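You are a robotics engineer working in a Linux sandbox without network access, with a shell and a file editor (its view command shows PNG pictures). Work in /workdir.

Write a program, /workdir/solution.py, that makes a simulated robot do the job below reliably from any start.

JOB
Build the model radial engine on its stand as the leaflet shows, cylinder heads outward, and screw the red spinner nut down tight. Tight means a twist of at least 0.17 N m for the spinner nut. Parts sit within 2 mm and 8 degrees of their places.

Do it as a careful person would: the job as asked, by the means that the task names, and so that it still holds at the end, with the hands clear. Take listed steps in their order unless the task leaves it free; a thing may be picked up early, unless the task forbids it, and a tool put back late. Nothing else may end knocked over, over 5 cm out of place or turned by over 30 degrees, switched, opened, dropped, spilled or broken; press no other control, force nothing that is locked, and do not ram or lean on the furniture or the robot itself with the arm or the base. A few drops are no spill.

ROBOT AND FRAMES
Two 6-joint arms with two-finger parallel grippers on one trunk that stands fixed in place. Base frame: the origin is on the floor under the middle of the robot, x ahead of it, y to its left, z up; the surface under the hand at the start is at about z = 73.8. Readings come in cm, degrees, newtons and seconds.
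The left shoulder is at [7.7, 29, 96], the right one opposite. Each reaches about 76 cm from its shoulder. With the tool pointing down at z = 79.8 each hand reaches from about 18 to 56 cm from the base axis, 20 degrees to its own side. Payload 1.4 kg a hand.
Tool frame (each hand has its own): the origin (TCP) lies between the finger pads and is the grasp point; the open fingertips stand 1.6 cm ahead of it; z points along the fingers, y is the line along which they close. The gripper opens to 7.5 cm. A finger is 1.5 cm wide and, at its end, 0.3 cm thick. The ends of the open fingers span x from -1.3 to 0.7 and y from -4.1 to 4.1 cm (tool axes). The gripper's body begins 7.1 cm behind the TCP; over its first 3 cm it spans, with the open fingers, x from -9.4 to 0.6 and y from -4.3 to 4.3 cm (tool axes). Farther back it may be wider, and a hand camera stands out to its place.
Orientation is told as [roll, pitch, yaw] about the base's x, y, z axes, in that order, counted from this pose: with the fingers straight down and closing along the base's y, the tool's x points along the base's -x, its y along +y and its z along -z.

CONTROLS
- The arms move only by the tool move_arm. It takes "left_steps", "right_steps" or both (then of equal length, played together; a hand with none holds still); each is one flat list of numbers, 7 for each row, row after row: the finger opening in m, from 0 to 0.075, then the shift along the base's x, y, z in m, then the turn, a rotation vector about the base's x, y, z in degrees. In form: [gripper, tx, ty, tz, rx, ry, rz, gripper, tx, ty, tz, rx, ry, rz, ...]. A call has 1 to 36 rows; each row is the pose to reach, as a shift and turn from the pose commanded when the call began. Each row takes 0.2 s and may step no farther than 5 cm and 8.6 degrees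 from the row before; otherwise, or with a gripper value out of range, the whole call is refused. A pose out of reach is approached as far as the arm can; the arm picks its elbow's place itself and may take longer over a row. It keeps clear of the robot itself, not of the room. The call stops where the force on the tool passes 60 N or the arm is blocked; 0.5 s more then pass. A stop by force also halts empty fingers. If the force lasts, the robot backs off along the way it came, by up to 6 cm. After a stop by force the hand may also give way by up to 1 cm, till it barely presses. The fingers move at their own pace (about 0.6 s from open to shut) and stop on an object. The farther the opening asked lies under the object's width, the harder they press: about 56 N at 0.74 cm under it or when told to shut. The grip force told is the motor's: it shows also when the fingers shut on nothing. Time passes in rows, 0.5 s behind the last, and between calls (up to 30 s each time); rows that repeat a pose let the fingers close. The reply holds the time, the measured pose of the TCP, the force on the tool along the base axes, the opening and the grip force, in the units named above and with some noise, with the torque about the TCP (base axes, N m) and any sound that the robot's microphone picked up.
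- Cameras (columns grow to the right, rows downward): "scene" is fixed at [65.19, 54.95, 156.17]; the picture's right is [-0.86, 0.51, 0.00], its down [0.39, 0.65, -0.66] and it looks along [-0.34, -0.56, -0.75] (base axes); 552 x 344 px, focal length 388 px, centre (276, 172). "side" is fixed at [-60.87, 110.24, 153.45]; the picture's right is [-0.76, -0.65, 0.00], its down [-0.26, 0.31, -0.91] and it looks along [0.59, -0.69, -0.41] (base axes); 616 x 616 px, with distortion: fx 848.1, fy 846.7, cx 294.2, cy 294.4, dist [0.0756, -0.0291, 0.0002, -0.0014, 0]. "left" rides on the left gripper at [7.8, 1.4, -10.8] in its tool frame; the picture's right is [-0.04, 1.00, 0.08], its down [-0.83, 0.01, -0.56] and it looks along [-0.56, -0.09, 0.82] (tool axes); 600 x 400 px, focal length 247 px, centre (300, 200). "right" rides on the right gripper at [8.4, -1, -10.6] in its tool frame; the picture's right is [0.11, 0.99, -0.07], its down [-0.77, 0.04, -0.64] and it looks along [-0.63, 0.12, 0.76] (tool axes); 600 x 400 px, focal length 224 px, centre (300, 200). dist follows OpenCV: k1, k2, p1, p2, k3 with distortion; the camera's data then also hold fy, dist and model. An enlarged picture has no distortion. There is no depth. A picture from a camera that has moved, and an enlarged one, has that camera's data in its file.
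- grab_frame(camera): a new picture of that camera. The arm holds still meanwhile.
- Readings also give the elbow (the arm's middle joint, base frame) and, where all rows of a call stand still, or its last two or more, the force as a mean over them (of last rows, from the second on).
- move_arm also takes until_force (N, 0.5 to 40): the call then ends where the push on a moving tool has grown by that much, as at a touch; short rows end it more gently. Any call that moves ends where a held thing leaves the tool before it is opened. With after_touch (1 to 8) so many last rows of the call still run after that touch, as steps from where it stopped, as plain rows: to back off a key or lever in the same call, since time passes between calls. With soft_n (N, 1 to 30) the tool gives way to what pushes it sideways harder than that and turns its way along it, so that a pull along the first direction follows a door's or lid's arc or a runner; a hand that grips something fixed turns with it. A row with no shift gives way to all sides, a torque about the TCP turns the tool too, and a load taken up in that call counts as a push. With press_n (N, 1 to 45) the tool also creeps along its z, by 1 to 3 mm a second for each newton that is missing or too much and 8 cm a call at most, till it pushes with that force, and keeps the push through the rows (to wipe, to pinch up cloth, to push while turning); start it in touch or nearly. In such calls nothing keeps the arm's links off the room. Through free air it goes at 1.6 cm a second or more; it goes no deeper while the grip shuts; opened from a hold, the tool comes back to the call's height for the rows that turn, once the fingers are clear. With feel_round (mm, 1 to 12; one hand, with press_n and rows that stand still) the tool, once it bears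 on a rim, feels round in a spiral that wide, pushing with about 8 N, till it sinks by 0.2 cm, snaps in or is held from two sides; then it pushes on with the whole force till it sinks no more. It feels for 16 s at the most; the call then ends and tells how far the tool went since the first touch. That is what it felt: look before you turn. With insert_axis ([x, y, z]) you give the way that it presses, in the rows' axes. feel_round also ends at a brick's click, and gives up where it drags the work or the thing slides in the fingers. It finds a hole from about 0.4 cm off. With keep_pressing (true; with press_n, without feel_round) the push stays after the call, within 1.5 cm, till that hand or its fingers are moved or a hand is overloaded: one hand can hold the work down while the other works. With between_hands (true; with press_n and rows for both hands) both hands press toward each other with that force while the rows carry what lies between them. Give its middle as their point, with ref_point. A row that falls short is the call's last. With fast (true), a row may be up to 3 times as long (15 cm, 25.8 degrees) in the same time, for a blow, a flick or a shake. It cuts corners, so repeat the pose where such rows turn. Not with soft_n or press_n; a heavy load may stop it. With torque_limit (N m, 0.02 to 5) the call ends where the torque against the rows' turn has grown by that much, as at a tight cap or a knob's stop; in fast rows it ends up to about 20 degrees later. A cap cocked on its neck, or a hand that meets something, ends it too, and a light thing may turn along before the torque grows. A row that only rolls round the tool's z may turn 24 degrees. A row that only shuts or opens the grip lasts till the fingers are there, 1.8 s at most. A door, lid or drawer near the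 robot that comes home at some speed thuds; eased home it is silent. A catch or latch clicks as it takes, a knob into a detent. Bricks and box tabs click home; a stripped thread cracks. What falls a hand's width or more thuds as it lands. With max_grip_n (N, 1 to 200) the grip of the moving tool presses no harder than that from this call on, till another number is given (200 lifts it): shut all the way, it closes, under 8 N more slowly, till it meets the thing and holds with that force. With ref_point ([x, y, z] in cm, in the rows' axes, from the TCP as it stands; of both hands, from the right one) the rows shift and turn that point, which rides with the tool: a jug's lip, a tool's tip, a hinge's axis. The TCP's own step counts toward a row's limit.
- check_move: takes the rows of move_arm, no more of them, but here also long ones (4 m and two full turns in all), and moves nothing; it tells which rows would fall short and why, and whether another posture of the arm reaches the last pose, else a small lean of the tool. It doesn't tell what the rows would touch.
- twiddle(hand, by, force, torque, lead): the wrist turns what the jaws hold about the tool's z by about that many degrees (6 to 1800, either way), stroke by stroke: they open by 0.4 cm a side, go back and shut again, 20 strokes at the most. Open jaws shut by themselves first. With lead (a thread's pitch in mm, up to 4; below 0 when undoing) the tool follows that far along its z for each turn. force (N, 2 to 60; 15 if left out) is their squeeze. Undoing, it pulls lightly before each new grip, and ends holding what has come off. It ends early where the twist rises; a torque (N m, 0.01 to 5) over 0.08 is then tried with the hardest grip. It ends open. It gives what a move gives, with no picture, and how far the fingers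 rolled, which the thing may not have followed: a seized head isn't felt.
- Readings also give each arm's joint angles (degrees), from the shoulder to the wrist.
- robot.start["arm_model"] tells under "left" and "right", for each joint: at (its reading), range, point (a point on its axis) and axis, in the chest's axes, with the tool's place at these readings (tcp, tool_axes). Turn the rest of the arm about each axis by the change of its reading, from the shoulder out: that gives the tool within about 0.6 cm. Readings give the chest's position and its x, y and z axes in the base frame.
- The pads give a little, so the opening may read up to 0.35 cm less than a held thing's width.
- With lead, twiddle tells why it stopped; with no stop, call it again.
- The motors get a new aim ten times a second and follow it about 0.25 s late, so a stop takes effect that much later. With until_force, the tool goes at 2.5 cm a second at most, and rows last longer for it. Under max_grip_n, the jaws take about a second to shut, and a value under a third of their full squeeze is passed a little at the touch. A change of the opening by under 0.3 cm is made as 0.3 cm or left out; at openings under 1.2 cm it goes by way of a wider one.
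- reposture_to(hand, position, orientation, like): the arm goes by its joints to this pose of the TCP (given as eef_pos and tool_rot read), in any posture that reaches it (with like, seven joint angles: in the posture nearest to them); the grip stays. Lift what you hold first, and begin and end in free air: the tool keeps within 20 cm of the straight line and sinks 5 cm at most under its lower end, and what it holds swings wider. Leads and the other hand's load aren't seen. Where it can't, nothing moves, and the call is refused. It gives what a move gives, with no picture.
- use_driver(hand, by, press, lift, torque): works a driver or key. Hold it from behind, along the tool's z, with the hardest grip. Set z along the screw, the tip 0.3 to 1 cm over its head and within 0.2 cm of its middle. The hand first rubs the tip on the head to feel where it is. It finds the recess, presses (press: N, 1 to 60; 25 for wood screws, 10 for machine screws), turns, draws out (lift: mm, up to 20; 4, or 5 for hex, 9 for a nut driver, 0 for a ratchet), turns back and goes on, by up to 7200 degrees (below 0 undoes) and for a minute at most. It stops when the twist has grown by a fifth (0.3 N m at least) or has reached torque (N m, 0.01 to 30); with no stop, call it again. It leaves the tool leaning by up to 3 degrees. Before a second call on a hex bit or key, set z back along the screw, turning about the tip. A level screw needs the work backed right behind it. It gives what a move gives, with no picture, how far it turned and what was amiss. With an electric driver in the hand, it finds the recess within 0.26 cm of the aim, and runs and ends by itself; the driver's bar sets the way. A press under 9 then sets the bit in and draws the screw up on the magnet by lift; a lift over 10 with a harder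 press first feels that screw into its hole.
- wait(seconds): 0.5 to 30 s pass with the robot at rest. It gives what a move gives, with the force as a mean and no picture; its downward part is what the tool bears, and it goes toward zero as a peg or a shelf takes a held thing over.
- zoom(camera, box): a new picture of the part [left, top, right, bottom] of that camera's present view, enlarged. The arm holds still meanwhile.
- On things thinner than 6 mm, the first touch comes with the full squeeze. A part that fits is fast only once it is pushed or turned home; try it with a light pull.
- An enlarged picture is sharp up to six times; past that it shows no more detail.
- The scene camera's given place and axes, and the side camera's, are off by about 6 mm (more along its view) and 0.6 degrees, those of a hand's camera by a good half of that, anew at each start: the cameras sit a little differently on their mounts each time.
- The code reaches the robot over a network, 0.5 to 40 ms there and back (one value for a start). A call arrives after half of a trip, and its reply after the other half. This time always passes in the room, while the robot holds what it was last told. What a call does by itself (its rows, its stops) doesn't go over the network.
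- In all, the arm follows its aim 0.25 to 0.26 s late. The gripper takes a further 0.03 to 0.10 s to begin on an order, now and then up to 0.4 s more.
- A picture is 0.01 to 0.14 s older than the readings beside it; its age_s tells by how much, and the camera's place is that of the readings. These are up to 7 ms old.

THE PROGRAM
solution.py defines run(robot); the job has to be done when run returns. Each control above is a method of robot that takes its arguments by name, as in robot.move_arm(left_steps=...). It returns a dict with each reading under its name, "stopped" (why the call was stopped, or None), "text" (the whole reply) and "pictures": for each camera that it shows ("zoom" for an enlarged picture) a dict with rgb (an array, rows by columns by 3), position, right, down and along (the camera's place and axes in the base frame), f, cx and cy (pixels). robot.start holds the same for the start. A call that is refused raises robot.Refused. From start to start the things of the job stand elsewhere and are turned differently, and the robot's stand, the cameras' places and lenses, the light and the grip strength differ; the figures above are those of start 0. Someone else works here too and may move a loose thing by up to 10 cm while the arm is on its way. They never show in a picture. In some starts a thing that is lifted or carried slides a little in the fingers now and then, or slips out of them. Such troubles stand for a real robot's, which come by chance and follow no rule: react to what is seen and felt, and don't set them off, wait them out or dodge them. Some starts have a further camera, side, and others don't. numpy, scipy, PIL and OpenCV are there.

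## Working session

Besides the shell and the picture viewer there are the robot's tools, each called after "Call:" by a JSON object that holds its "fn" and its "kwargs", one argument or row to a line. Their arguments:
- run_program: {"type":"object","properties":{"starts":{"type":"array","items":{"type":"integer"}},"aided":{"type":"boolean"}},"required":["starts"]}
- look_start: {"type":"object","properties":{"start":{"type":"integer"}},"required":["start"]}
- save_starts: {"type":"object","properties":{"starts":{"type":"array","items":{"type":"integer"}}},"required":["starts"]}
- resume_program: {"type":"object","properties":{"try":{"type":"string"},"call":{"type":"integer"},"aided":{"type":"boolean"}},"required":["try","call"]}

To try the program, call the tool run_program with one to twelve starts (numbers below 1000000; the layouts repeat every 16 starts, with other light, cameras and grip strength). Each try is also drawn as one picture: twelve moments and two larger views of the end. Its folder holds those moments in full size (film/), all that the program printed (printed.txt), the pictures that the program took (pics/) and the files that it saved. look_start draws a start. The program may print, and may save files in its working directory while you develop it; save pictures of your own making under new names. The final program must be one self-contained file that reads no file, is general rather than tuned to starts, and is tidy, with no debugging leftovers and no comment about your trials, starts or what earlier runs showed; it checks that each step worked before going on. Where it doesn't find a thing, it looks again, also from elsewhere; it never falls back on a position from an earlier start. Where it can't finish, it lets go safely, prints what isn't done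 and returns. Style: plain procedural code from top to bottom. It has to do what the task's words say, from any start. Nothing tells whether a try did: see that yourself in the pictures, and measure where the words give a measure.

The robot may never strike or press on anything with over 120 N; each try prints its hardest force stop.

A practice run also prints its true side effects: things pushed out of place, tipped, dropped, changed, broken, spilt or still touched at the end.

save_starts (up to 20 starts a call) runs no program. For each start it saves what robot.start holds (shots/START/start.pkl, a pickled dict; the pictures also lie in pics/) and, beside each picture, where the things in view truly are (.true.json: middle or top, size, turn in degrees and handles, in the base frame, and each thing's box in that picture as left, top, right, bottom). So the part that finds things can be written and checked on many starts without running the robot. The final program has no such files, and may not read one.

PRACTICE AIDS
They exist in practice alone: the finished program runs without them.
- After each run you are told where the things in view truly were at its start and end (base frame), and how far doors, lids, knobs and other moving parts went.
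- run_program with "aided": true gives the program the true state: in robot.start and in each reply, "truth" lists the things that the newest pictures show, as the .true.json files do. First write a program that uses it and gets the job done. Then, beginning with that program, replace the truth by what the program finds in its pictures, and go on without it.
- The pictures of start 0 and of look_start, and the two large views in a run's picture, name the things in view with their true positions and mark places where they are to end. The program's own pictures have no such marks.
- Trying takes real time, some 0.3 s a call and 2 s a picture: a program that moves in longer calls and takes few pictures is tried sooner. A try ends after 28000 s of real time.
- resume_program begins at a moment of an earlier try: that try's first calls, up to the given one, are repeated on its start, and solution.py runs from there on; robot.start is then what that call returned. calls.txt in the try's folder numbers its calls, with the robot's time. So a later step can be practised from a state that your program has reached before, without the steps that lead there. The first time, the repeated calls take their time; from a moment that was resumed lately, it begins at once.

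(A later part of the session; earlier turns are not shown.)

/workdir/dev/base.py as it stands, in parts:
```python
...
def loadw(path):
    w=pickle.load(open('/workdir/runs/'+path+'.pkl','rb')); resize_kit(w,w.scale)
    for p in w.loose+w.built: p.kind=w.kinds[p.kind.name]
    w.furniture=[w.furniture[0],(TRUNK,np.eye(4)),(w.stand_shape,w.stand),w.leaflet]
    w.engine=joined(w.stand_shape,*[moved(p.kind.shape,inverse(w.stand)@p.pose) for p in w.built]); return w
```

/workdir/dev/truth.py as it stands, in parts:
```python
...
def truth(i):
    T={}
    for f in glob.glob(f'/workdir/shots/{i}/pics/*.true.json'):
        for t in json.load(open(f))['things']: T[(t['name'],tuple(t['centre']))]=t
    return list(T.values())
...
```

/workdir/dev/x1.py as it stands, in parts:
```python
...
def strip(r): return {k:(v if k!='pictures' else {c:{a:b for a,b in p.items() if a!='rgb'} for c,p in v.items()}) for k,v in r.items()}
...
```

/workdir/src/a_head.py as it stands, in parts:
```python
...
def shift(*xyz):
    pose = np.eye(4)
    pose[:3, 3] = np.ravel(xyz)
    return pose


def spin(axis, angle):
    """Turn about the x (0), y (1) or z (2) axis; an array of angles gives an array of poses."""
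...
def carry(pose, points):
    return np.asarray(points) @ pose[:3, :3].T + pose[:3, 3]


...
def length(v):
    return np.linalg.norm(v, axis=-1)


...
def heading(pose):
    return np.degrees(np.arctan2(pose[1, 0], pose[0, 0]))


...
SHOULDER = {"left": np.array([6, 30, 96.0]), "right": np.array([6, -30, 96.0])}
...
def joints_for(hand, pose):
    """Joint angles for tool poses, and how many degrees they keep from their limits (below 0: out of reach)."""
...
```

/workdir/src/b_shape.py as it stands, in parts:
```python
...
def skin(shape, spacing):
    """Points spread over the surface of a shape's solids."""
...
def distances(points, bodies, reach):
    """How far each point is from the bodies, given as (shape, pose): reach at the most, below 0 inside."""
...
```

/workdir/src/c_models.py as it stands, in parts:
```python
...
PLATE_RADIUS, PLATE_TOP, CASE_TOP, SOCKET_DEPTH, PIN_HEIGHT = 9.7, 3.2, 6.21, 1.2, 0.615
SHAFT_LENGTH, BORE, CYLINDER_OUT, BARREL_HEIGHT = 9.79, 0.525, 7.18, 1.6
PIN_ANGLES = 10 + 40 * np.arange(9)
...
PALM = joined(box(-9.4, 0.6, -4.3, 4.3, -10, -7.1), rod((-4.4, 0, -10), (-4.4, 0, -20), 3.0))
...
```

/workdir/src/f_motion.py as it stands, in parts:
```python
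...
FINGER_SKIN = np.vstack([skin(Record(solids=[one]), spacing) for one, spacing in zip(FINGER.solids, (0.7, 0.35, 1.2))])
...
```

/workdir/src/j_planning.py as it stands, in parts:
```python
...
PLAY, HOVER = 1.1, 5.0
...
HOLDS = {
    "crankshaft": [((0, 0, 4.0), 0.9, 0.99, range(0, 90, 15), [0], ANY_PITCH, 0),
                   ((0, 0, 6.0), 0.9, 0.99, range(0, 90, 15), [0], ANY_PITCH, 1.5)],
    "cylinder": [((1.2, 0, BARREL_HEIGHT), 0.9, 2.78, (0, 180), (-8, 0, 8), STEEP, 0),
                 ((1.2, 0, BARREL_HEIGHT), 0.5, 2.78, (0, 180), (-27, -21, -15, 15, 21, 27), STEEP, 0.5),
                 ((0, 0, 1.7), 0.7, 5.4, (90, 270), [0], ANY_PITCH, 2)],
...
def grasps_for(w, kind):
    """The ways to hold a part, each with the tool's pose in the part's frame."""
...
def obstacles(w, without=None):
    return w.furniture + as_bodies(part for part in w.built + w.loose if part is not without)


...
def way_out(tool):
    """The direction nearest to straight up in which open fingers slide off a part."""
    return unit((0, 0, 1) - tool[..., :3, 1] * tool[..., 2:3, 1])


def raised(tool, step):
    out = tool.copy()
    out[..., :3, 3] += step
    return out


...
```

```bash
cd /workdir && cat src/l_nut.py src/z_run.py dev/hooks.py dev/build.py dev/sub.py dev/lg.sh dev/mo.sh dev/base.py
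```

```text
# ---------------------------------------------------------------- screwing the nut down

THREAD_TURNS, TIGHT_TWIST, LIGHT_GRIP, FULL_GRIP, STROKE_STEP = 7, 0.26, 14, 200, 5


def stroke_for(w, arm, seat, grasp):
    """Tool poses along the longest clockwise stroke about the shaft that the arm can make with a grasp on the nut."""
    tools = seat @ spin(2, np.arange(360, 0, -STROKE_STEP)) @ grasp.tool
    q, room = joints_for(arm.hand, tools)
    good = np.minimum(room, joints_for(arm.hand, raised(tools, (0, 0, 3)))[1]) > 4
    if good.any():
        good[good] = clearance(arm, q[good], grasp.opening, w.furniture) > 1
    runs = ndimage.label(np.tile(good, 2))[0]
    run = np.flatnonzero(runs == 1 + np.bincount(runs, minlength=2)[1:].argmax()) % len(tools)
    return tools[run[max(0, len(run) - 31) // 2:][:31]]


def turn_nut(w, arm, tools, pace, **options):
    return play(w, arm, leading(arm, joints_for(arm.hand, tools[1:])[0], pace), **options)


def see_nut(w, arm, kind, goal, height):
    """The nut's seat as seen from here and how high the nut stands above it, or None where it isn't on the shaft."""
    view = look_at(w, arm, kind, goal, 1.5)
    seat = see_seat(w, arm, view, goal, (kind.shape, goal @ shift(0, 0, height)))
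    result = max([measure(view, kind, seat @ shift(0, 0, start), stiffness((0.1, 0.1, 0.3), 3), [(w.engine, w.stand)], 0.2)
                  for start in (height, 0.4)], key=lambda one: one.support)
    miss = offset(seat, alike(kind, result.pose, seat))
    note("NUT", result.support, miss); overlay(view, [(kind.shape, result.pose)], "nut")  #dev
    return (seat, miss[2]) if result.support > LIKELY and length(miss[:2]) < 0.5 and length(miss[3:]) < 10 else None


def screw_down(w, leg):
    """Starts the held nut on its thread, runs it down with a light grip, and tightens it until the twist ends two
    strokes in a row."""
    arm, grasp, kind, goal, height = leg.arm, leg.grasp, leg.part.kind, leg.place.pose, leg.place.short
    held = arm.tool @ leg.part.in_hand
    axis = shift(*leg.seat[:2, 3], held[2, 3])
    turns = spin(2, -STROKE_STEP * np.arange(max(4, len(stroke_for(w, arm, goal, grasp)))))
    turn_nut(w, arm, axis @ turns @ shift(0, 0, -0.25) @ shift(-held[:3, 3]) @ arm.tool, 3)
    let_go(w, arm, grasp.opening)
    options = [(one, hold) for one, hold in product(w.arms.values(), grasps_for(w, kind)) if lean(hold.tool) > 125]
    arm, grasp = max(options, key=lambda option: len(stroke_for(w, option[0], goal, option[1]))
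                     + 2 * (option[0] is leg.arm) - ((180 - lean(option[1].tool)) / 16) ** 2)
    stroke, arm.opening = inverse(goal) @ stroke_for(w, arm, goal, grasp), grasp.opening
    note("strokes", arm.hand, len(turns), len(stroke), 180 - lean(grasp.tool))  #dev
    park(w, w.arms[OTHER[arm.hand]])
    travel(w, arm, raised(goal @ stroke[0], (0, 0, 3)))
    seen, turned, stops = see_nut(w, arm, kind, goal, height), STROKE_STEP * (len(turns) - 1), 0
    while seen and stops < 2 and turned < 2 * 360 * THREAD_TURNS:
        tools = seen[0] @ shift(0, 0, np.clip(seen[1], 0, 1) + 0.12) @ stroke
        if arm.aim is None:
            renew_aim(w, arm)
        here = length(offset(arm.tool, tools)[:, 3:]).argmin()
        follow(w, arm, joints_for(arm.hand, tools[here::-1])[0], 1.5)
        if seen := see_nut(w, arm, kind, goal, seen[1]):
            note("back", offset(tools[0], arm.tool), turned)  #dev
            if turned < 360 * THREAD_TURNS and seen[1] > -0.05 and not stops:
                set_fingers(w, arm, 0, max_grip_n=LIGHT_GRIP)
                turn_nut(w, arm, raised(tools, (0, 0, -0.15)), 3)
            else:
                set_fingers(w, arm, 0, max_grip_n=FULL_GRIP)
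                turn_nut(w, arm, tools, 0.5, torque_limit=TIGHT_TWIST)
            done = length(offset(tools[0], arm.tool)[3:])
            tight = "torque grew" in (w.reply["stopped"] or "") and seen[1] < 0.25 and arm.gap > 0.8 * grasp.width
            note("stroke", done, tight, arm.gap, w.reply[arm.hand + "_torque"])  #dev
            stops, turned = tight * (1 + stops * (done < 30)), turned + max(done, 60)
            set_fingers(w, arm, grasp.opening, max_grip_n=FULL_GRIP)
    let_go(w, arm, grasp.opening)
    if stops == 2 and see_nut(w, arm, kind, goal, 0):
        build_in(w, leg.part, goal)
    return not lacking(kind, w.built)


# ---------------------------------------------------------------- the job

def build(w):
    """Builds the parts in, in the leaflet's order; stops at a part that can't be had or seated."""
    for kind in w.kinds.values():
        while left := lacking(kind, w.built):
            for _ in range(12):
                checkpoint(w)  #dev
                if not any(part.kind is kind for part in w.loose) or w.unsure:
                    look_again(w)
                parts = [part for part in w.loose if part.kind is kind]
                leg = plan(w, parts) if parts else None
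                known = len(w.loose + w.built)
                if leg and pick(w, leg):
                    put(w, leg)
                w.unsure = not leg or len(w.loose + w.built) < known
                if lacking(kind, w.built) < left:
                    break
            else:
                return


def run(robot):
    robot = Counted(robot)  #dev
    w = Record(robot=robot, arms={hand: new_arm(hand, robot.start) for hand in SIDE}, built=[], loose=[], unsure=False)
    resize_kit(w, 1.0)
    take_in(w, robot.start)
    if robot.start["t"] > 1: w = resumed(robot); build(w)  #dev
    else:  #dev
      if survey(w): build(w)  #dev
    for arm in w.arms.values():
        park(w, arm)
    undone = [kind.name for kind in w.kinds.values() if lacking(kind, w.built)]
    print("Not done: " + ", ".join(undone) + "." if undone else "The engine is built and its spinner nut is tight.")
    print("calls", DEV.calls, "wait", int(DEV.wait), "cpu", int(time.process_time()))  #dev


import pickle, time, os
np.set_printoptions(precision=2, suppress=True, linewidth=200)
DEV = Record(t0=time.time(), calls=0, pics=0, wait=0.0, log=None, reply={})
def note(*a):
    if DEV.log is None: DEV.log = open("log.txt", "w", buffering=1)
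    print(f"[{time.time()-DEV.t0:4.0f}s c{DEV.calls} p{DEV.pics}]", *[round(float(x), 2) if isinstance(x, (float, np.floating)) else x for x in a], file=DEV.log)
class Counted:
    def __init__(s, robot): s.r = robot; s.start = robot.start; s.Refused = robot.Refused
    def __getattr__(s, name):
        def f(**kw):
            t = time.time(); DEV.calls += 1
            r = getattr(s.r, name)(**kw); DEV.wait += time.time() - t; DEV.pics += len(r.get("pictures") or ())
            for k in r:
                if k not in s.start and "allow" not in k and k not in ("truth",) and "mean" not in k and name != "zoom": note("KEY", k, r[k])
            return r
        return f
def dump(name, thing):
    class P(pickle.Pickler):
        def reducer_override(s, o):
            if isinstance(o, Counted): return (type(None), ())
            if isinstance(o, Record) and hasattr(o, "smoothed"): return (Record, (), {**o.__dict__, "smoothed": {}})
            return NotImplemented
    with open(name + ".pkl", "wb") as f: P(f).dump(thing)
cv2.setNumThreads(1)
def remember(view, arm):
    with open("views.pkl", "ab") as f: pickle.dump((DEV.pics, view.pose, view.f, view.centre, arm.hand, arm.tool, arm.gap, arm.readings), f)
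    view.n = DEV.pics
def overlay(view, bodies, text="", others=()):
    im = (255 * (view.rgb[:, :, ::-1] / 255.) ** .75).astype("uint8").copy()
    for i, (shape, pose) in enumerate(bodies):
        P = outline(view, shape, pose, list(others) + [b for j, b in enumerate(bodies) if j != i], 4)[1]
        px = project(view, P).round().astype(int); im[px[:, 1], px[:, 0]] = [(0, 255, 0), (255, 255, 0), (255, 0, 255)][i % 3]
    cv2.putText(im, f"p{view.n} c{DEV.calls} {text}", (3, 14), 0, 0.5, (0, 255, 255), 1)
    cv2.imwrite(f"o{view.n:04d}.jpg", im, [cv2.IMWRITE_JPEG_QUALITY, 92])
def restored(robot, path):
    w = pickle.load(open(path, "rb")); w.robot = Counted(robot); DEV.calls = int(os.path.basename(path)[1:-4])
    resize_kit(w, w.scale)
    for p in w.loose + w.built + [a.held for a in w.arms.values() if a.held]: p.kind = w.kinds[p.kind.name]
    w.furniture = [w.furniture[0], (TRUNK, np.eye(4)), (w.stand_shape, w.stand), w.leaflet]
    w.engine = joined(w.stand_shape, *[moved(p.kind.shape, inverse(w.stand) @ p.pose) for p in w.built])
    take_in(w, robot.start); return w
def checkpoint(w):
    kinds, shape = w.kinds, w.stand_shape
    parts = w.loose + w.built
    light = Record(**{**vars(w), "kinds": None, "stand_shape": None, "reply": {k: v for k, v in w.reply.items() if k != "pictures"},
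                      "loose": [Record(**{**vars(p), "kind": Record(name=p.kind.name)}) for p in w.loose], "built": [Record(**{**vars(p), "kind": Record(name=p.kind.name)}) for p in w.built],
                      "engine": None, "furniture": w.furniture[:1]})
    dump(f"w{DEV.calls}", light); pickle.dump(light.reply, open(f"w{DEV.calls}.key", "wb"))
    note("==== checkpoint", DEV.calls, "built", len(w.built))
def resumed(robot):
    import glob
    key = lambda r: list(r["left_eef_pos"]) + list(r["right_eef_pos"]) + [r["t"]]
    d = lambda f: round(length(np.subtract(key(pickle.load(open(f, "rb"))), key(robot.start))), 1)
    f = min(sorted(glob.glob("/workdir/runs/*/w[0-9]*.key")), key=d)
    w = restored(robot.r, f[:-4] + ".pkl"); note(f, d(f)); w.unsure = getattr(w, "unsure", False)
    return w
#!/usr/bin/env python3
# usage: build.py [final | probe_file]
import glob,sys,re
arg=sys.argv[1] if len(sys.argv)>1 else ''
s=''.join(open(f).read() for f in sorted(glob.glob('/workdir/src/[a-z]_*.py')))
if arg=='final': s=''.join(l for l in s.splitlines(True) if not l.rstrip().endswith('#dev'))
else: s+=open('/workdir/dev/hooks.py').read()+(open(arg).read() if arg else '')
compile(s,'solution.py','exec'); open('/workdir/solution.py','w').write(s); print(len(s.splitlines()),'lines')
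def sub(f,a,b,n=1):
    import glob
    f=glob.glob('/workdir/src/'+f+'_*.py')[0] if len(f)==1 else f
    s=open(f).read(); assert a in s,(f,a); open(f,'w').write(s.replace(a,b,n))
#!/bin/bash
# usage: lg.sh rundir pattern from_call to_call [width]
awk -v a=${3:-0} -v b=${4:-99999} '{ if (match($0,/ c[0-9]+ p/)) { c=substr($0,RSTART+2,RLENGTH-4)+0; if (c>=a && c<=b) print } }' /workdir/runs/$1/log.txt | grep -E "$2" | sed -E 's/^\[ *[0-9]+s //; s/ +/ /g; s/\[ /[/g; s/ \]/]/g; s/np.float64//g' | cut -c1-${5:-130}
#!/bin/bash
# usage: mo.sh rundir cols scale n...
d=$1; c=$2; s=$3; shift 3; fs=""; for n in "$@"; do fs="$fs $(printf "/workdir/runs/$d/o%04d.jpg" $n)"; done
rm -f /workdir/tmp/m.png; /workdir/dev/mont.py /workdir/tmp/m.png $c $s $fs
import glob,sys,os
sys.path.insert(0,'/workdir/dev')
for _f in sorted(glob.glob('/workdir/src/[a-y]_*.py')): exec(compile(open(_f).read(),_f,'exec'))
from ld import load
from truth import truth
import json,pickle,time
np.set_printoptions(precision=3,suppress=True,linewidth=170)
def getview(f):
    if isinstance(f,tuple): f=glob.glob(f'/workdir/runs/{f[0]:03d}_*/pics/{f[1]:03d}_*.png')[0]
    d=json.load(open(f[:-3]+'json')); d['rgb']=cv2.imread(f)[:,:,::-1]
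    v=as_view(d); v.name=os.path.basename(f)[:-4]; return v
def draw(view,bodies,others=(),k=1,crop=None):
    im=(255*(view.rgb[:,:,::-1]/255.)**.75).astype('uint8'); im=cv2.resize(im,None,fx=k,fy=k,interpolation=cv2.INTER_CUBIC)
    allp=[]
    for i,(shape,pose) in enumerate(bodies):
        _,P,D,W=outline(view,shape,pose,list(others)+[b for j,b in enumerate(bodies) if j!=i],4/k)
        px=((project(view,P)+.5)*k-.5).round().astype(int); allp.append(px)
        im[px[:,1],px[:,0]]=[(0,255,0),(255,255,0),(255,0,255),(0,255,255)][i%4]
    if crop and len(allp[0]):
        lo,hi=allp[0].min(0),allp[0].max(0); c=(lo+hi)/2
        im=cv2.getRectSubPix(im,crop,(int(c[0])+.5,int(c[1])+.5))
    cv2.putText(im,getattr(view,'name',''),(3,12),0,0.4,(0,255,255),1)
    return im
def mont(ims,cols,out='/workdir/tmp/m.png'):
    H=max(i.shape[0] for i in ims); W=max(i.shape[1] for i in ims)
    ims=[cv2.copyMakeBorder(i,0,H-i.shape[0],0,W-i.shape[1],0) for i in ims]
    while len(ims)%cols: ims.append(ims[0]*0)
    cv2.imwrite(out,np.vstack([np.hstack(ims[i:i+cols]) for i in range(0,len(ims),cols)]))
def fitparams(build,par,free,obs,spreads=(6,4,3,2,1.5,1,1,.8,.8),sig=.1):
    """obs: list of Record(views,pose,belief,expected,others)"""
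    par=dict(par); par0=dict(par)
    for spread in spreads:
        sh=build(**par); D=[]
        for k in free:
            for e in (1e-5,-1e-5):
                E=build(**{**par,k:par[k]+e}).edges
                if len(E)==len(sh.edges): break
            D.append((E[:,:3]-sh.edges[:,:3])/e)
        D=np.array(D); nf=len(free); N=nf+6*len(obs); sets=[]
        for i,o in enumerate(obs):
            for v in o.views:
                idx,P,dirs,w=outline(v,sh,o.pose,o.others)
                if len(P)<5: continue
                px,nr=across(v,P,dirs); r=pixel_rates(v,P,px,nr)
                J=np.c_[np.einsum('kij,ij->ik',D[:,idx]@o.pose[:3,:3].T,r),r,np.radians(np.cross(P-o.pose[:3,3],r))]
                sets.append((np.r_[0:nf,nf+6*i:nf+6*i+6],J,w,*edge_peaks(v,px,nr,.7 if spread<2.5 else 1.5,3*spread+1)))
        x=np.zeros(N)
        for it in range(8):
            A=np.zeros((N,N)); b=np.zeros(N); A[:nf,:nf]=np.eye(nf)/sig**2; b[:nf]=[(par0[k]-par[k])/sig**2 for k in free]
            for i,o in enumerate(obs):
                s=slice(nf+6*i,nf+6*i+6); A[s,s]+=o.belief; b[s]+=o.belief@offset(o.pose,o.expected)
            for ix,J,w,pl,st in sets:
                vo=st*np.exp(-.5*((pl-(J@x[ix])[:,None])/spread)**2); t=vo.sum(1)+1e-9; tr=w*t/(t+.3)/(4*spread**2)
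                A[np.ix_(ix,ix)]+=J.T@(J*tr[:,None]); b[ix]+=J.T@(tr*(vo*pl).sum(1)/t)
            x=np.linalg.solve(A,b)
        for j,k in enumerate(free): par[k]+=x[j]
        for i,o in enumerate(obs): o.pose=nudged(o.pose,x[nf+6*i:nf+6*i+6])
    sd=np.sqrt(np.diag(np.linalg.inv(A)))
    print(','.join(f'{k}={par[k]:.3f}' for k in par)); print('sd',' '.join(f'{k}:{s:.3f}' for k,s in zip(free,sd) if s>.01))
    return par
def rd(r,h):
    T=shift(r[h+'_eef_pos']); T[:3,:3]=Rotation.from_euler('xyz',r[h+'_tool_rot'],degrees=True).as_matrix(); return T@POINT_DOWN
def rect(v,T,xr,yr,k,step=1):
    """rectify onto the xy plane of T"""
    X,Y=np.meshgrid(np.arange(xr[0],xr[1],1/k),np.arange(yr[0],yr[1],1/k))
    im=sample(np.ascontiguousarray(v.rgb[:,:,::-1]),project(v,carry(T,np.dstack([X,Y,0*X])))); im=(255*(im/255.)**.55).astype('uint8')
    for x in np.arange(np.ceil(xr[0]),xr[1],step):
        for y in np.arange(np.ceil(yr[0]),yr[1],step): cv2.circle(im,(int((x-xr[0])*k),int((y-yr[0])*k)),2 if x==0 or y==0 else 1,(0,255,0) if x%5 and y%5 else (0,0,255),-1)
    cv2.putText(im,v.name,(3,12),0,0.4,(0,255,255),1)
    return im
def note(*a): print(*[round(float(x), 2) if isinstance(x, (float, np.floating)) else x for x in a])
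def dump(*a): pass
def undump(run,name): return pickle.load(open(glob.glob(f'/workdir/runs/{run:03d}_*/{name}.pkl')[0],'rb'))
def old_survey(i):
    d=pickle.load(open(glob.glob(f'/workdir/runs/01[01]_start{i}/survey.pkl')[0],'rb'))
    for v in d['views']+[d['leaf']]:
        if v.rgb.shape[0]>400: v.rgb=np.ascontiguousarray(stitched([stitched(np.vsplit(c,2)).swapaxes(0,1) for c in np.hsplit(v.rgb,3)]).swapaxes(0,1))
    d['pan']=[v for v in d['views'] if v.rgb.shape[0]>400]; return d
SV=[0,3,4,5,9,10,11,14]
def runviews(rundir):
    out={}
    with open(f'/workdir/runs/{rundir}/views.pkl','rb') as f:
        while True:
            try: n,pose,fl,c,hand,tool,gap,rdg=pickle.load(f)
            except EOFError: break
            out[n]=Record(n=n,name=str(n),pose=pose,f=fl,centre=c,hand=hand,tool=tool,gap=gap,readings=rdg,own=gripper_bodies(tool,gap),wide=False)
    return out
def withpic(rundir,v):
    fs=sorted(glob.glob(f'/workdir/runs/{rundir}/pics/*zoom*.png'),key=lambda f:int(os.path.basename(f).split('_')[0]))
    v.rgb=np.ascontiguousarray(cv2.imread(fs[v.n-1])[:,:,::-1]); return v
def loadw(path):
    w=pickle.load(open('/workdir/runs/'+path+'.pkl','rb')); resize_kit(w,w.scale)
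    for p in w.loose+w.built: p.kind=w.kinds[p.kind.name]
    w.furniture=[w.furniture[0],(TRUNK,np.eye(4)),(w.stand_shape,w.stand),w.leaflet]
    w.engine=joined(w.stand_shape,*[moved(p.kind.shape,inverse(w.stand)@p.pose) for p in w.built]); return w
```

```bash
cd /workdir && cat dev/truth.py dev/ld.py && cat > tmp/l.py <<'E'
exec(open('/workdir/dev/base.py').read())
for i in range(16):
    T=truth(i)
    s=[t for t in T if 'stand' in t['name']]
    print(i,[(t['name'],np.round(t['centre'],1).tolist(),t['yaw']) for t in s], 'minx',sorted([(round(t['centre'][0],1),round(t['centre'][1],1),t['name'][:9]) for t in T])[:3])
E
python3 tmp/l.py; ls runs | tail -20; ls runs/022_start5 | grep -v '^o' | head -50; du -sh runs; df -h /workdir
```

```text
import json,glob,sys
def truth(i):
    T={}
    for f in glob.glob(f'/workdir/shots/{i}/pics/*.true.json'):
        for t in json.load(open(f))['things']: T[(t['name'],tuple(t['centre']))]=t
    return list(T.values())
if __name__=='__main__':
    for t in truth(sys.argv[1]): print(t['name'],t['centre'],t['yaw'],t['tilt'])
import pickle,json,cv2,numpy as np,glob,os
def load(run):
    d=glob.glob(f'/workdir/runs/{run:03d}_*')[0]
    L=pickle.load(open(d+'/log.pkl','rb')); out=[];n=0;tag=None;last=L[0][2]
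    for l in L[1:]:
        if l[0]=='tag': tag=l[1]; continue
        n+=1
        if 'left_eef_pos' in l[2]: last=l[2]
        out.append(dict(n=n,name=l[0],kw=l[1],r=l[2],tag=tag,last=last,dir=d))
    files=sorted([f for f in glob.glob(d+'/pics/*.png') if '/000_' not in f],key=lambda f:int(os.path.basename(f).split('_')[0]))
    ps=[o for o in out if o['r'].get('pictures')]
    if len(ps)!=len(files): print('count mismatch',len(ps),len(files))
    for o,f in zip(ps,files): o['file']=f
    return L[0][2],out
0 [('engine stand', [47.3, -0.6, 77.5], -83.0)] minx [(25.4, 11.7, 'gear cove'), (30.2, -1.3, 'finned cy'), (31.5, 25.2, 'finned cy')]
1 [('engine stand', [41.8, -10.1, 78.3], -88.0)] minx [(24.0, -39.3, 'small ste'), (24.0, -33.4, 'large bra'), (24.8, 1.0, 'gear cove')]
2 [('engine stand', [42.1, -8.2, 77.6], -93.0)] minx [(21.3, -39.8, 'small ste'), (21.7, -21.3, 'finned cy'), (26.0, -8.3, 'finned cy')]
3 [('engine stand', [46.5, -21.2, 78.4], -167.0)] minx [(23.1, -39.6, 'finned cy'), (33.4, -48.6, 'gear cove'), (33.8, -2.7, 'finned cy')]
4 [('engine stand', [44.9, 2.7, 77.0], -76.0)] minx [(21.6, 18.7, 'gear cove'), (26.9, -17.0, 'finned cy'), (28.6, 29.1, 'finned cy')]
5 [('engine stand', [56.4, -10.2, 77.0], 166.0)] minx [(34.8, -15.5, 'finned cy'), (36.6, -31.2, 'large bra'), (38.4, 3.2, 'finned cy')]
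6 [('engine stand', [56.4, -0.1, 77.9], -88.0)] minx [(34.5, -20.9, 'finned cy'), (36.4, 19.1, 'gear cove'), (39.7, -1.7, 'finned cy')]
7 [('engine stand', [40.9, -5.0, 77.8], -86.0)] minx [(23.1, -10.3, 'gear cove'), (25.1, 23.0, 'finned cy'), (27.6, -0.7, 'finned cy')]
8 [('engine stand', [47.2, -5.2, 77.0], -61.0)] minx [(25.7, 13.5, 'finned cy'), (27.5, 27.9, 'finned cy'), (30.6, 23.1, 'finned cy')]
9 [('engine stand', [51.4, -20.6, 77.0], -92.0)] minx [(31.9, -44.3, 'small ste'), (32.2, -8.9, 'finned cy'), (33.0, -35.4, 'nose case')]
10 [('engine stand', [48.7, -2.1, 78.0], -103.0)] minx [(31.5, 27.1, 'finned cy'), (32.5, -25.6, 'nose case'), (34.6, -10.6, 'finned cy')]
11 [('engine stand', [56.6, 2.4, 77.2], -75.0)] minx [(38.8, -18.1, 'gear cove'), (38.9, 28.3, 'large bra'), (39.1, 10.8, 'finned cy')]
12 [('engine stand', [47.1, 0.8, 78.9], -76.0)] minx [(30.6, -16.6, 'finned cy'), (30.6, 20.9, 'finned cy'), (32.8, -26.9, 'finned cy')]
13 [('engine stand', [49.1, -10.7, 78.3], 12.0)] minx [(26.0, -38.3, 'nose case'), (28.2, 0.1, 'large bra'), (29.9, -45.6, 'small ste')]
14 [('engine stand', [39.4, -3.7, 78.3], -110.0)] minx [(19.5, -27.8, 'nose case'), (21.1, 9.7, 'finned cy'), (22.0, -15.2, 'finned cy')]
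15 [('engine stand', [52.5, 1.8, 77.4], -71.0)] minx [(36.4, 27.0, 'gear cove'), (40.3, -19.7, 'nose case'), (40.5, -8.8, 'finned cy')]
016_start12
016_start13
016_start15
016_start6
016_start7
016_start8
017_start0
018_start0
019_start0
020_start0
021_start0
022_start1
022_start10
022_start11
022_start14
022_start3
022_start4
022_start5
022_start9
023_start5
calls.txt
film
film.png
log.txt
pics
printed.txt
solution.py
views.pkl
w156.key
w156.pkl
w289.key
w289.pkl
w377.key
w377.pkl
w378.key
w378.pkl
w471.key
w471.pkl
w559.key
w559.pkl
w649.key
w649.pkl
w72.key
w72.pkl
w737.key
w737.pkl
w825.key
w825.pkl
w924.key
w924.pkl
w926.key
w926.pkl
w99.key
w99.pkl
4.4G	runs
Filesystem      Size  Used Avail Use% Mounted on
/dev/vda        252G  7.0G   75G   9% /
```

```bash
cd /workdir && ls runs/022_start11/*.pkl runs/016_start6 && cat > tmp/far.py <<'E'
exec(open('/workdir/dev/base.py').read())
w=loadw(sys.argv[1])
print(len(w.built), w.stand[:3,3], heading(w.stand), w.scale)
kind=w.kinds['cylinder']
poses = w.stand @ spin(2, PIN_ANGLES) @ shift(CYLINDER_OUT * w.scale, 0, PLATE_TOP * w.scale)
order=sorted(poses,key=lambda pose: -min(length(pose[:3, 3] - s) for s in SHOULDER.values()))
names=['finger','finger','palm','cam','wrist']
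for pose in order[:3]:
  for hand,arm in w.arms.items():
    print('slot',pose[:3,3],round(heading(pose)),hand,round(length((pose[:3,3]-SHOULDER[hand])[:2]),1))
    for roll in (8,15,21,27,33):
        row=[]
        for pitch in (26,30,34,38,42,46,50):
            HOLDS['cylinder']=[((1.2,0,BARREL_HEIGHT),0.5,2.78,(0,),(roll,-roll),[pitch],0)]
            gs=grasps_for(w,kind)
            g=max(gs,key=lambda g:joints_for(hand,pose@g.tool)[1])
            tool=pose@g.tool; q,room=joints_for(hand,tool); r2=joints_for(hand,raised(tool,HOVER*way_out(tool)))[1]
            f=FINGER_SKIN+(0,g.opening/2,0); n=len(skin(PALM,1.4))
            d=[distances(carry(tool,p),obstacles(w),3).min() for p in (np.vstack([f,f*(1,-1,1)]),arm.skin[:n],arm.skin[n:])]
            row.append(f'{room:5.1f}/{r2:5.1f} '+','.join(f'{x:.1f}' for x in d) if room>0 else ' '*23)
        if ''.join(row).strip(): print(f'{roll:3d}',' |'.join(row))
E
python3 tmp/far.py 022_start5/w99; python3 tmp/far.py 022_start11/$(ls runs/022_start11 | grep -E '^w.*pkl' | sed 's/w//;s/.pkl//' | sort -n | sed -n 2p | sed 's/^/w/')
```

```text
runs/022_start11/views.pkl
runs/022_start11/w1026.pkl
runs/022_start11/w1070.pkl
runs/022_start11/w1114.pkl
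runs/022_start11/w1158.pkl
runs/022_start11/w1202.pkl
runs/022_start11/w1246.pkl
runs/022_start11/w1290.pkl
runs/022_start11/w1334.pkl
runs/022_start11/w144.pkl
runs/022_start11/w278.pkl
runs/022_start11/w384.pkl
runs/022_start11/w387.pkl
runs/022_start11/w504.pkl
runs/022_start11/w528.pkl
runs/022_start11/w541.pkl
runs/022_start11/w559.pkl
runs/022_start11/w579.pkl
runs/022_start11/w586.pkl
runs/022_start11/w599.pkl
runs/022_start11/w639.pkl
runs/022_start11/w653.pkl
runs/022_start11/w675.pkl
runs/022_start11/w688.pkl
runs/022_start11/w72.pkl
runs/022_start11/w729.pkl
runs/022_start11/w751.pkl
runs/022_start11/w792.pkl
runs/022_start11/w806.pkl
runs/022_start11/w844.pkl
runs/022_start11/w859.pkl
runs/022_start11/w874.pkl
runs/022_start11/w895.pkl
runs/022_start11/w93.pkl
runs/022_start11/w938.pkl
runs/022_start11/w982.pkl

runs/016_start6:
calls.txt
film
film.png
log.txt
pics
printed.txt
solution.py
survey.pkl
w73.pkl
1 [55.901 -9.604 73.701] 166.85023381593746 1.0220040023604682
slot [62.924 -7.476 76.972] 17 left 68.2
 21                         |                        |                        |                        |                        |  1.1/  5.7 0.4,-0.2,1.4 |  4.2/  9.2 0.4,0.0,0.8
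 27                         |                        |                        |  1.6/  7.5 0.2,0.9,1.9 |  5.2/ 11.3 0.2,0.2,1.4 |  8.3/ 14.8 0.2,-0.0,1.4 | 11.0/ 17.8 0.2,-0.1,0.6
 33                         |  1.2/  8.2 0.1,2.6,2.8 |  5.3/ 12.5 0.1,1.9,2.3 |  8.9/ 16.4 0.1,1.2,1.9 | 12.0/ 19.9 0.0,0.5,1.4 | 14.7/ 22.9 0.0,-0.0,1.2 | 17.0/ 25.5 0.0,-0.2,0.4
slot [62.924 -7.476 76.972] 17 right 61.2
  8                         |                        |  6.6/  3.0 0.9,1.4,1.3 | 14.0/ 10.7 0.9,0.8,1.3 | 20.9/ 18.1 0.9,0.2,1.1 | 27.3/ 24.9 0.9,-0.3,1.0 | 33.2/ 31.2 0.9,-0.2,0.9
 15                         |                        |  7.4/  3.8 0.6,1.4,2.1 | 14.7/ 11.6 0.6,0.8,1.6 | 21.6/ 18.9 0.6,0.3,1.1 | 28.0/ 25.7 0.6,0.1,1.0 | 33.8/ 32.0 0.6,0.2,0.6
 21                         |                        |  7.8/  4.3 0.4,1.5,2.0 | 15.2/ 12.0 0.4,0.9,1.5 | 22.1/ 19.3 0.4,0.3,1.1 | 28.4/ 26.1 0.4,-0.2,1.0 | 34.1/ 32.4 0.4,-0.2,0.4
 27                         |  0.2/ -3.8 0.2,2.2,2.5 |  8.2/  4.5 0.2,1.6,1.9 | 15.6/ 12.3 0.2,0.9,1.4 | 22.4/ 19.6 0.2,0.2,1.0 | 28.7/ 26.4 0.2,-0.0,1.0 | 34.4/ 32.6 0.2,0.1,0.2
 33                         |  0.4/ -3.9 0.1,2.6,2.4 |  8.4/  4.5 0.1,1.9,1.9 | 15.8/ 12.4 0.1,1.2,1.3 | 22.6/ 19.7 0.0,0.5,1.0 | 28.9/ 26.5 0.0,-0.0,0.8 | 34.5/ 32.7 0.0,-0.2,0.0
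slot [59.914 -3.46  76.972] 57 left 63.5
 27   6.3/ 13.3 0.2,2.9,3.0 |  5.2/ 12.3 0.2,2.3,2.9 |  3.7/ 11.0 0.2,1.6,2.3 |  1.8/  9.2 0.2,0.9,1.9 |                        |                        |                       
 33  17.0/ 26.1 0.1,3.0,3.0 | 15.9/ 25.0 0.1,2.6,2.8 | 14.3/ 23.6 0.1,1.9,2.3 | 12.3/ 21.8 0.1,1.2,1.9 |  9.7/ 19.5 0.0,0.5,1.4 |  6.7/ 16.7 0.0,-0.0,1.2 |  3.2/ 13.4 0.0,-0.2,0.4
slot [59.914 -3.46  76.972] 57 right 60.1
  8                         |  6.1/  3.7 0.9,2.1,0.1 | 12.6/ 10.5 0.9,1.5,0.1 | 18.7/ 16.9 0.9,1.0,0.2 | 24.4/ 22.9 0.9,0.6,0.2 | 29.7/ 28.6 0.9,0.3,0.4 | 34.5/ 33.9 0.9,0.0,0.6
 15   6.1/  4.9 0.6,2.7,1.1 | 12.7/ 11.7 0.6,2.0,1.1 | 18.9/ 18.2 0.6,1.4,1.1 | 24.7/ 24.3 0.6,0.8,1.1 | 30.1/ 30.0 0.6,0.2,1.1 | 34.9/ 35.3 0.6,-0.3,1.0 | 39.3/ 40.2 0.6,-0.1,0.9
 21  11.5/ 11.4 0.4,2.9,2.0 | 17.9/ 18.1 0.4,2.1,2.0 | 23.9/ 24.3 0.4,1.4,2.0 | 29.4/ 30.2 0.4,0.8,1.6 | 34.5/ 35.6 0.4,0.2,1.1 | 39.0/ 40.5 0.4,-0.2,0.9 | 43.1/ 45.1 0.4,0.0,0.9
 27  16.5/ 17.4 0.2,2.9,2.7 | 22.7/ 23.8 0.2,2.3,2.5 | 28.5/ 29.9 0.2,1.6,2.0 | 33.7/ 35.5 0.2,0.9,1.6 | 38.5/ 40.6 0.2,0.2,1.1 | 42.8/ 45.3 0.2,-0.0,0.9 | 46.5/ 49.5 0.2,-0.1,0.9
 33  21.0/ 22.8 0.1,3.0,3.0 | 27.0/ 29.0 0.1,2.6,2.5 | 32.5/ 34.9 0.1,1.9,2.0 | 37.6/ 40.2 0.1,1.2,1.5 | 42.1/ 45.1 0.0,0.5,1.1 | 46.0/ 49.4 0.0,-0.0,1.0 | 49.5/ 53.3 0.0,-0.2,0.9
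slot [ 62.648 -12.488  76.972] -23 left 70.8
slot [ 62.648 -12.488  76.972] -23 right 59.3
  8   2.6/  0.4 0.9,2.7,1.1 |  8.5/  6.5 0.9,2.0,1.2 | 14.2/ 12.4 0.9,1.4,1.3 | 19.5/ 18.0 0.9,0.8,1.3 | 24.4/ 23.3 0.9,0.2,1.1 | 29.0/ 28.3 0.9,-0.3,1.0 | 33.2/ 32.9 0.9,-0.2,0.9
 15  11.3/ 10.9 0.6,2.7,2.3 | 17.0/ 16.8 0.6,2.0,2.2 | 22.3/ 22.4 0.6,1.4,2.1 | 27.2/ 27.6 0.6,0.8,1.6 | 31.7/ 32.4 0.6,0.3,1.1 | 35.9/ 37.0 0.6,0.1,1.0 | 39.6/ 41.1 0.6,0.2,0.6
 21  18.2/ 19.3 0.4,2.8,3.0 | 23.6/ 24.9 0.4,2.2,2.5 | 28.6/ 30.2 0.4,1.5,2.0 | 33.3/ 35.1 0.4,0.9,1.5 | 37.4/ 39.6 0.4,0.3,1.1 | 41.2/ 43.7 0.4,-0.2,1.0 | 44.5/ 47.5 0.4,-0.2,0.4
 27  24.5/ 26.9 0.2,2.9,2.9 | 29.7/ 32.3 0.2,2.3,2.5 | 34.5/ 37.3 0.2,1.6,1.9 | 38.8/ 41.9 0.2,0.9,1.4 | 42.6/ 46.1 0.2,0.2,1.0 | 46.0/ 49.9 0.2,-0.0,1.0 | 49.0/ 53.2 0.2,0.1,0.2
 33  30.3/ 33.8 0.1,3.0,2.9 | 35.2/ 39.0 0.1,2.6,2.4 | 39.7/ 43.7 0.1,1.9,1.9 | 43.7/ 48.0 0.1,1.2,1.3 | 47.2/ 51.9 0.0,0.5,1.0 | 50.3/ 55.3 0.0,-0.0,0.8 | 52.9/ 58.3 0.0,-0.2,0.0
1 [56.014  2.708 73.935] -74.69442800690796 0.9600518152552587
slot [62.277 -0.172 77.007] -25 left 63.9
  8                         |                        |                        |  2.4/ -1.0 0.8,0.6,1.4 |  9.7/  6.7 0.8,0.4,1.3 | 16.4/ 14.0 0.8,-0.0,1.5 | 22.6/ 20.6 0.8,-0.4,1.2
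 15                         |                        |                        |  2.9/ -0.4 0.6,0.5,2.4 | 10.2/  7.3 0.5,-0.3,2.4 | 16.9/ 14.5 0.5,-0.1,1.7 | 23.0/ 21.1 0.5,0.2,1.0
 21                         |                        |                        |  3.2/ -0.2 0.4,0.5,3.0 | 10.4/  7.5 0.3,-0.0,2.3 | 17.1/ 14.7 0.3,-0.0,1.5 | 23.2/ 21.3 0.3,-0.2,0.8
 27                         |                        |                        |  3.3/ -0.2 0.2,0.5,2.9 | 10.6/  7.6 0.2,-0.0,2.1 | 17.3/ 14.8 0.1,0.1,1.3 | 23.3/ 21.4 0.1,-0.3,0.6
 33                         |                        |                        |  3.4/ -0.3 -0.0,1.0,2.7 | 10.7/  7.5 -0.0,0.5,1.8 | 17.3/ 14.7 -0.0,0.2,1.1 | 23.3/ 21.3 -0.0,-0.1,0.4
slot [62.277 -0.172 77.007] -25 right 63.7
  8                         |                        |                        |                        |                        |  2.5/  2.3 0.8,-0.1,1.4 |  6.2/  6.4 0.8,-0.4,0.9
 15                         |                        |  1.0/  2.4 0.6,1.1,2.5 |  5.1/  6.8 0.6,0.5,2.4 |  8.8/ 10.8 0.5,-0.0,2.2 | 12.2/ 14.6 0.5,0.2,1.5 | 15.3/ 18.0 0.5,-0.0,0.8
 21   1.3/  4.2 0.4,2.6,3.0 |  5.7/  8.9 0.4,1.9,3.0 |  9.8/ 13.2 0.4,1.3,3.0 | 13.6/ 17.2 0.4,0.7,2.6 | 16.9/ 20.8 0.3,0.0,2.1 | 19.9/ 24.2 0.3,-0.0,1.3 | 22.5/ 27.1 0.3,-0.4,0.7
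 27   9.9/ 14.7 0.2,2.7,3.0 | 14.1/ 19.1 0.2,1.9,3.0 | 17.9/ 23.1 0.2,1.2,3.0 | 21.3/ 26.7 0.2,0.5,2.5 | 24.2/ 30.0 0.2,-0.0,1.9 | 26.8/ 32.9 0.1,0.0,1.1 | 28.9/ 35.4 0.1,-0.0,0.6
 33  17.7/ 24.1 0.0,2.9,3.0 | 21.7/ 28.3 0.0,2.2,3.0 | 25.1/ 32.0 0.0,1.6,2.9 | 28.2/ 35.2 -0.0,1.0,2.5 | 30.8/ 38.1 -0.0,0.5,1.6 | 32.9/ 40.6 -0.0,0.2,0.8 | 34.7/ 42.7 -0.0,-0.2,0.4
slot [62.663  4.527 77.007] 15 left 62.1
  8                         |                        |  2.1/  0.4 0.8,1.2,1.5 |  7.7/  6.4 0.8,0.6,1.4 | 13.0/ 12.0 0.8,0.4,1.3 | 18.0/ 17.3 0.8,-0.0,1.5 | 22.5/ 22.3 0.8,-0.4,1.2
 15                         |  4.8/  4.8 0.6,1.8,2.5 | 10.4/ 10.7 0.6,1.1,2.4 | 15.7/ 16.3 0.6,0.5,2.4 | 20.6/ 21.5 0.5,-0.3,2.4 | 25.0/ 26.3 0.5,-0.1,1.7 | 29.0/ 30.7 0.5,0.2,1.0
 21   5.9/  7.2 0.4,2.4,3.0 | 11.7/ 13.2 0.4,1.7,3.0 | 17.1/ 18.8 0.4,1.1,3.0 | 22.0/ 24.1 0.4,0.5,3.0 | 26.5/ 28.9 0.3,-0.0,2.3 | 30.6/ 33.4 0.3,-0.0,1.5 | 34.2/ 37.4 0.3,-0.2,0.8
 27  12.5/ 15.1 0.2,2.7,3.0 | 18.0/ 20.9 0.2,1.9,3.0 | 23.1/ 26.3 0.2,1.2,3.0 | 27.7/ 31.2 0.2,0.5,2.9 | 31.9/ 35.7 0.2,-0.0,2.1 | 35.6/ 39.7 0.1,0.1,1.3 | 38.8/ 43.4 0.1,-0.3,0.6
 33  18.5/ 22.3 0.0,3.0,3.0 | 23.7/ 27.8 0.0,2.2,3.0 | 28.6/ 32.9 0.0,1.6,3.0 | 32.9/ 37.5 -0.0,1.0,2.7 | 36.7/ 41.7 -0.0,0.5,1.8 | 40.1/ 45.4 -0.0,0.2,1.1 | 43.0/ 48.7 -0.0,-0.1,0.4
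slot [62.663  4.527 77.007] 15 right 66.4
  8                         |                        |                        |                        |                        |  6.1/  4.4 0.8,-0.1,1.4 | 12.2/ 11.0 0.8,-0.4,0.9
 15                         |                        |                        |                        |  2.7/  1.4 0.5,-0.0,2.2 |  9.1/  8.3 0.5,0.2,1.5 | 15.0/ 14.6 0.5,-0.0,0.8
 21                         |                        |                        |                        |  5.2/  4.6 0.3,0.0,2.1 | 11.5/ 11.3 0.3,-0.0,1.3 | 17.2/ 17.4 0.3,-0.4,0.7
 27                         |                        |                        |  0.9/  0.4 0.2,0.5,2.5 |  7.6/  7.4 0.2,-0.0,1.9 | 13.6/ 13.9 0.1,0.0,1.1 | 19.1/ 19.9 0.1,-0.0,0.6
 33                         |                        |                        |  3.2/  3.0 -0.0,1.0,2.5 |  9.6/  9.9 -0.0,0.5,1.6 | 15.5/ 16.3 -0.0,0.2,0.8 | 20.8/ 22.0 -0.0,-0.2,0.4
slot [58.961 -3.524 77.007] -65 left 62.7
  8                         |                        |  1.1/ -0.9 0.8,1.1,1.1 |  7.4/  5.7 0.8,0.3,1.0 | 13.2/ 12.0 0.8,-0.2,1.1 | 18.7/ 17.8 0.8,-0.1,1.3 | 23.7/ 23.2 0.8,-0.4,1.3
 15                         |  1.7/  1.1 0.6,1.7,1.8 |  8.1/  7.7 0.6,1.1,1.8 | 14.0/ 14.0 0.6,0.5,1.8 | 19.5/ 19.8 0.5,-0.0,1.8 | 24.5/ 25.2 0.5,0.2,2.0 | 29.1/ 30.2 0.5,-0.0,1.3
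 21   0.9/  1.3 0.4,2.6,2.7 |  7.5/  8.1 0.4,1.9,2.7 | 13.6/ 14.5 0.4,1.3,2.6 | 19.3/ 20.5 0.4,0.7,2.6 | 24.4/ 26.0 0.3,0.0,2.6 | 29.1/ 31.1 0.3,-0.0,2.2 | 33.3/ 35.7 0.3,-0.4,1.2
 27   6.5/  8.0 0.2,2.7,3.0 | 12.8/ 14.6 0.2,1.9,3.0 | 18.7/ 20.7 0.2,1.2,3.0 | 24.0/ 26.4 0.2,0.5,2.9 | 28.9/ 31.6 0.2,-0.0,2.6 | 33.3/ 36.4 0.1,0.0,2.1 | 37.1/ 40.6 0.1,-0.0,1.2
 33  11.5/ 14.0 0.0,3.0,3.0 | 17.6/ 20.4 0.0,2.2,3.0 | 23.2/ 26.3 0.0,1.6,3.0 | 28.3/ 31.7 -0.0,1.0,2.9 | 32.9/ 36.6 -0.0,0.5,2.5 | 37.0/ 41.1 -0.0,0.2,1.9 | 40.5/ 45.0 -0.0,-0.2,1.1
slot [58.961 -3.524 77.007] -65 right 59.2
 15   0.5/  2.2 0.6,2.4,2.6 |                        |                        |                        |                        |                        |                       
 21  12.3/ 16.3 0.4,2.6,3.0 | 10.9/ 15.0 0.4,1.9,3.0 |  9.1/ 13.4 0.4,1.3,3.0 |  6.9/ 11.3 0.4,0.7,2.6 |  4.3/  8.9 0.3,0.0,2.1 |  1.1/  6.0 0.3,-0.0,1.3 |                       
 27  23.3/ 23.3 0.2,2.7,3.0 | 21.8/ 21.6 0.2,1.9,3.0 | 19.9/ 19.7 0.2,1.2,3.0 | 17.6/ 17.6 0.2,0.5,2.5 | 14.7/ 15.2 0.2,-0.0,1.9 | 11.4/ 12.4 0.1,0.0,1.1 |  7.5/  9.1 0.1,-0.0,0.6
 33  23.6/ 23.4 0.0,3.0,3.0 | 22.0/ 21.6 0.0,2.2,3.0 | 20.2/ 19.7 0.0,1.6,2.9 | 18.2/ 17.6 -0.0,1.0,2.5 | 15.9/ 15.2 -0.0,0.5,1.6 | 13.2/ 12.3 -0.0,0.2,0.8 | 10.1/  9.0 -0.0,-0.2,0.4
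```

```bash
cd /workdir && grep -nE '^ *(37[2-9]|380)\b' runs/022_start5/calls.txt | cut -c1-260; sh dev/lg.sh 022_start5 '.' 368 382 200 | grep -v 'stops so far'; cat tmp/p11.py; cat runs/023_start5/log.txt | tail -5 | cut -c1-300
```

```text
372:372 429.7 s move_arm
373:373 434.5 s move_arm
374:374 434.6 s zoom
375:375 437.4 s move_arm
376:376 438.7 s move_arm
377:377 441.2 s move_arm
378:378 448.5 s move_arm
379:379 449.7 s reposture_to
380:380 455.5 s move_arm
c368 p241] engine 0.85 880 [0.15 0.28 -0.17 0.43 -0.24 0.69]
c368 p241] rel [1.02 0.39 3.12 1.21 -2.17 -0.58]
c369 p241] down 11 [1.51 0.57 3.06 2.35 -4.45 0.52] [-2.4, -0.7, 8.4]
c370 p242] held [0.57] 1964 [-0.06 0. 0.07 -0.22 0.07 0.07] gap 2.72
c371 p243] engine 0.85 848 [0.13 0.17 -0.26 0.2 0.05 0.13]
c371 p243] sits? cylinder [1.58 0.77 3.2 2.74 -4.65 1.21] along 1.6 across 3.28 dist 13.13
c374 p244] held [0.55] 1967 [-0.01 0. 0.01 0.01 0.12 0.1] gap 2.72
c377 p244] ==== checkpoint 377 built 1
c377 p244] plan cylinder 86 [('r', 1.9, 39), ('r', 8.8, 39)]
c378 p244] KEY the right forearm leant on something, up to 49 N 
c378 p244] KEY hardest press of base, trunk or arm so far 47 N
c378 p244] KEY stopped in row 28 (right hand) the arm was blocked (forearm on something outside); the commanded pose is now the measured one
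c378 p244] STOPPED stopped in row 28 (right hand): the arm was blocked (forearm on something outside); the commanded pose is now the measured one []
c378 p244] ==== checkpoint 378 built 1
c378 p244] plan cylinder 90 [('r', 2.0, 39), ('r', 8.8, 39)]
c379 p244] KEY the right forearm leant on something, up to 8 N 
c379 p244] KEY hardest press of base, trunk or arm so far 47 N
c380 p244] KEY hardest press of base, trunk or arm so far 47 N
c381 p245] lying cylinder 0.74 0.74 [0.28 0.24 0.51 1.6 0.64 0.45] lean 1.72 z 0.51
c382 p245] KEY hardest press of base, trunk or arm so far 47 N

def run(robot):
    w=resumed(Counted(robot)); L,R=w.arms['left'],w.arms['right']; out=[]
    for A,B in ((R,L),(L,R)):
        s=SIDE[A.hand]; park(w,B)
        for k,yaw in enumerate((0,-75*s)):
            travel(w,A,shift(42,14*s,88)@spin(2,yaw)@spin(1,-10)@POINT_DOWN)
            if k==0:
                best=None
                for yw,t,z in product(range(0,120,10),range(0,60,5),(92,96,100)):
                    T=shift(40,-6*s,z)@spin(2,yw*s)@spin(1,-t)@POINT_DOWN; q,r=joints_for(B.hand,T); C=T@B.mount
                    a=angle_between(C[:3,:3]@unit((0,-.35,1)),carry(A.tool,(1,0,-13))-C[:3,3])
                    if r>4 and (best is None or a<best[0]): best=(a,T)
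                travel(w,B,best[1])
            v=close_up(w,B,carry(A.tool,(1,0,-14)),11); out.append((v,A.hand,A.q,A.gap,A.mount))
        park(w,B); park(w,A)
    dump('br',out)
[  30s c73 p0] /workdir/runs/019_start0/w73.key 4.5
```

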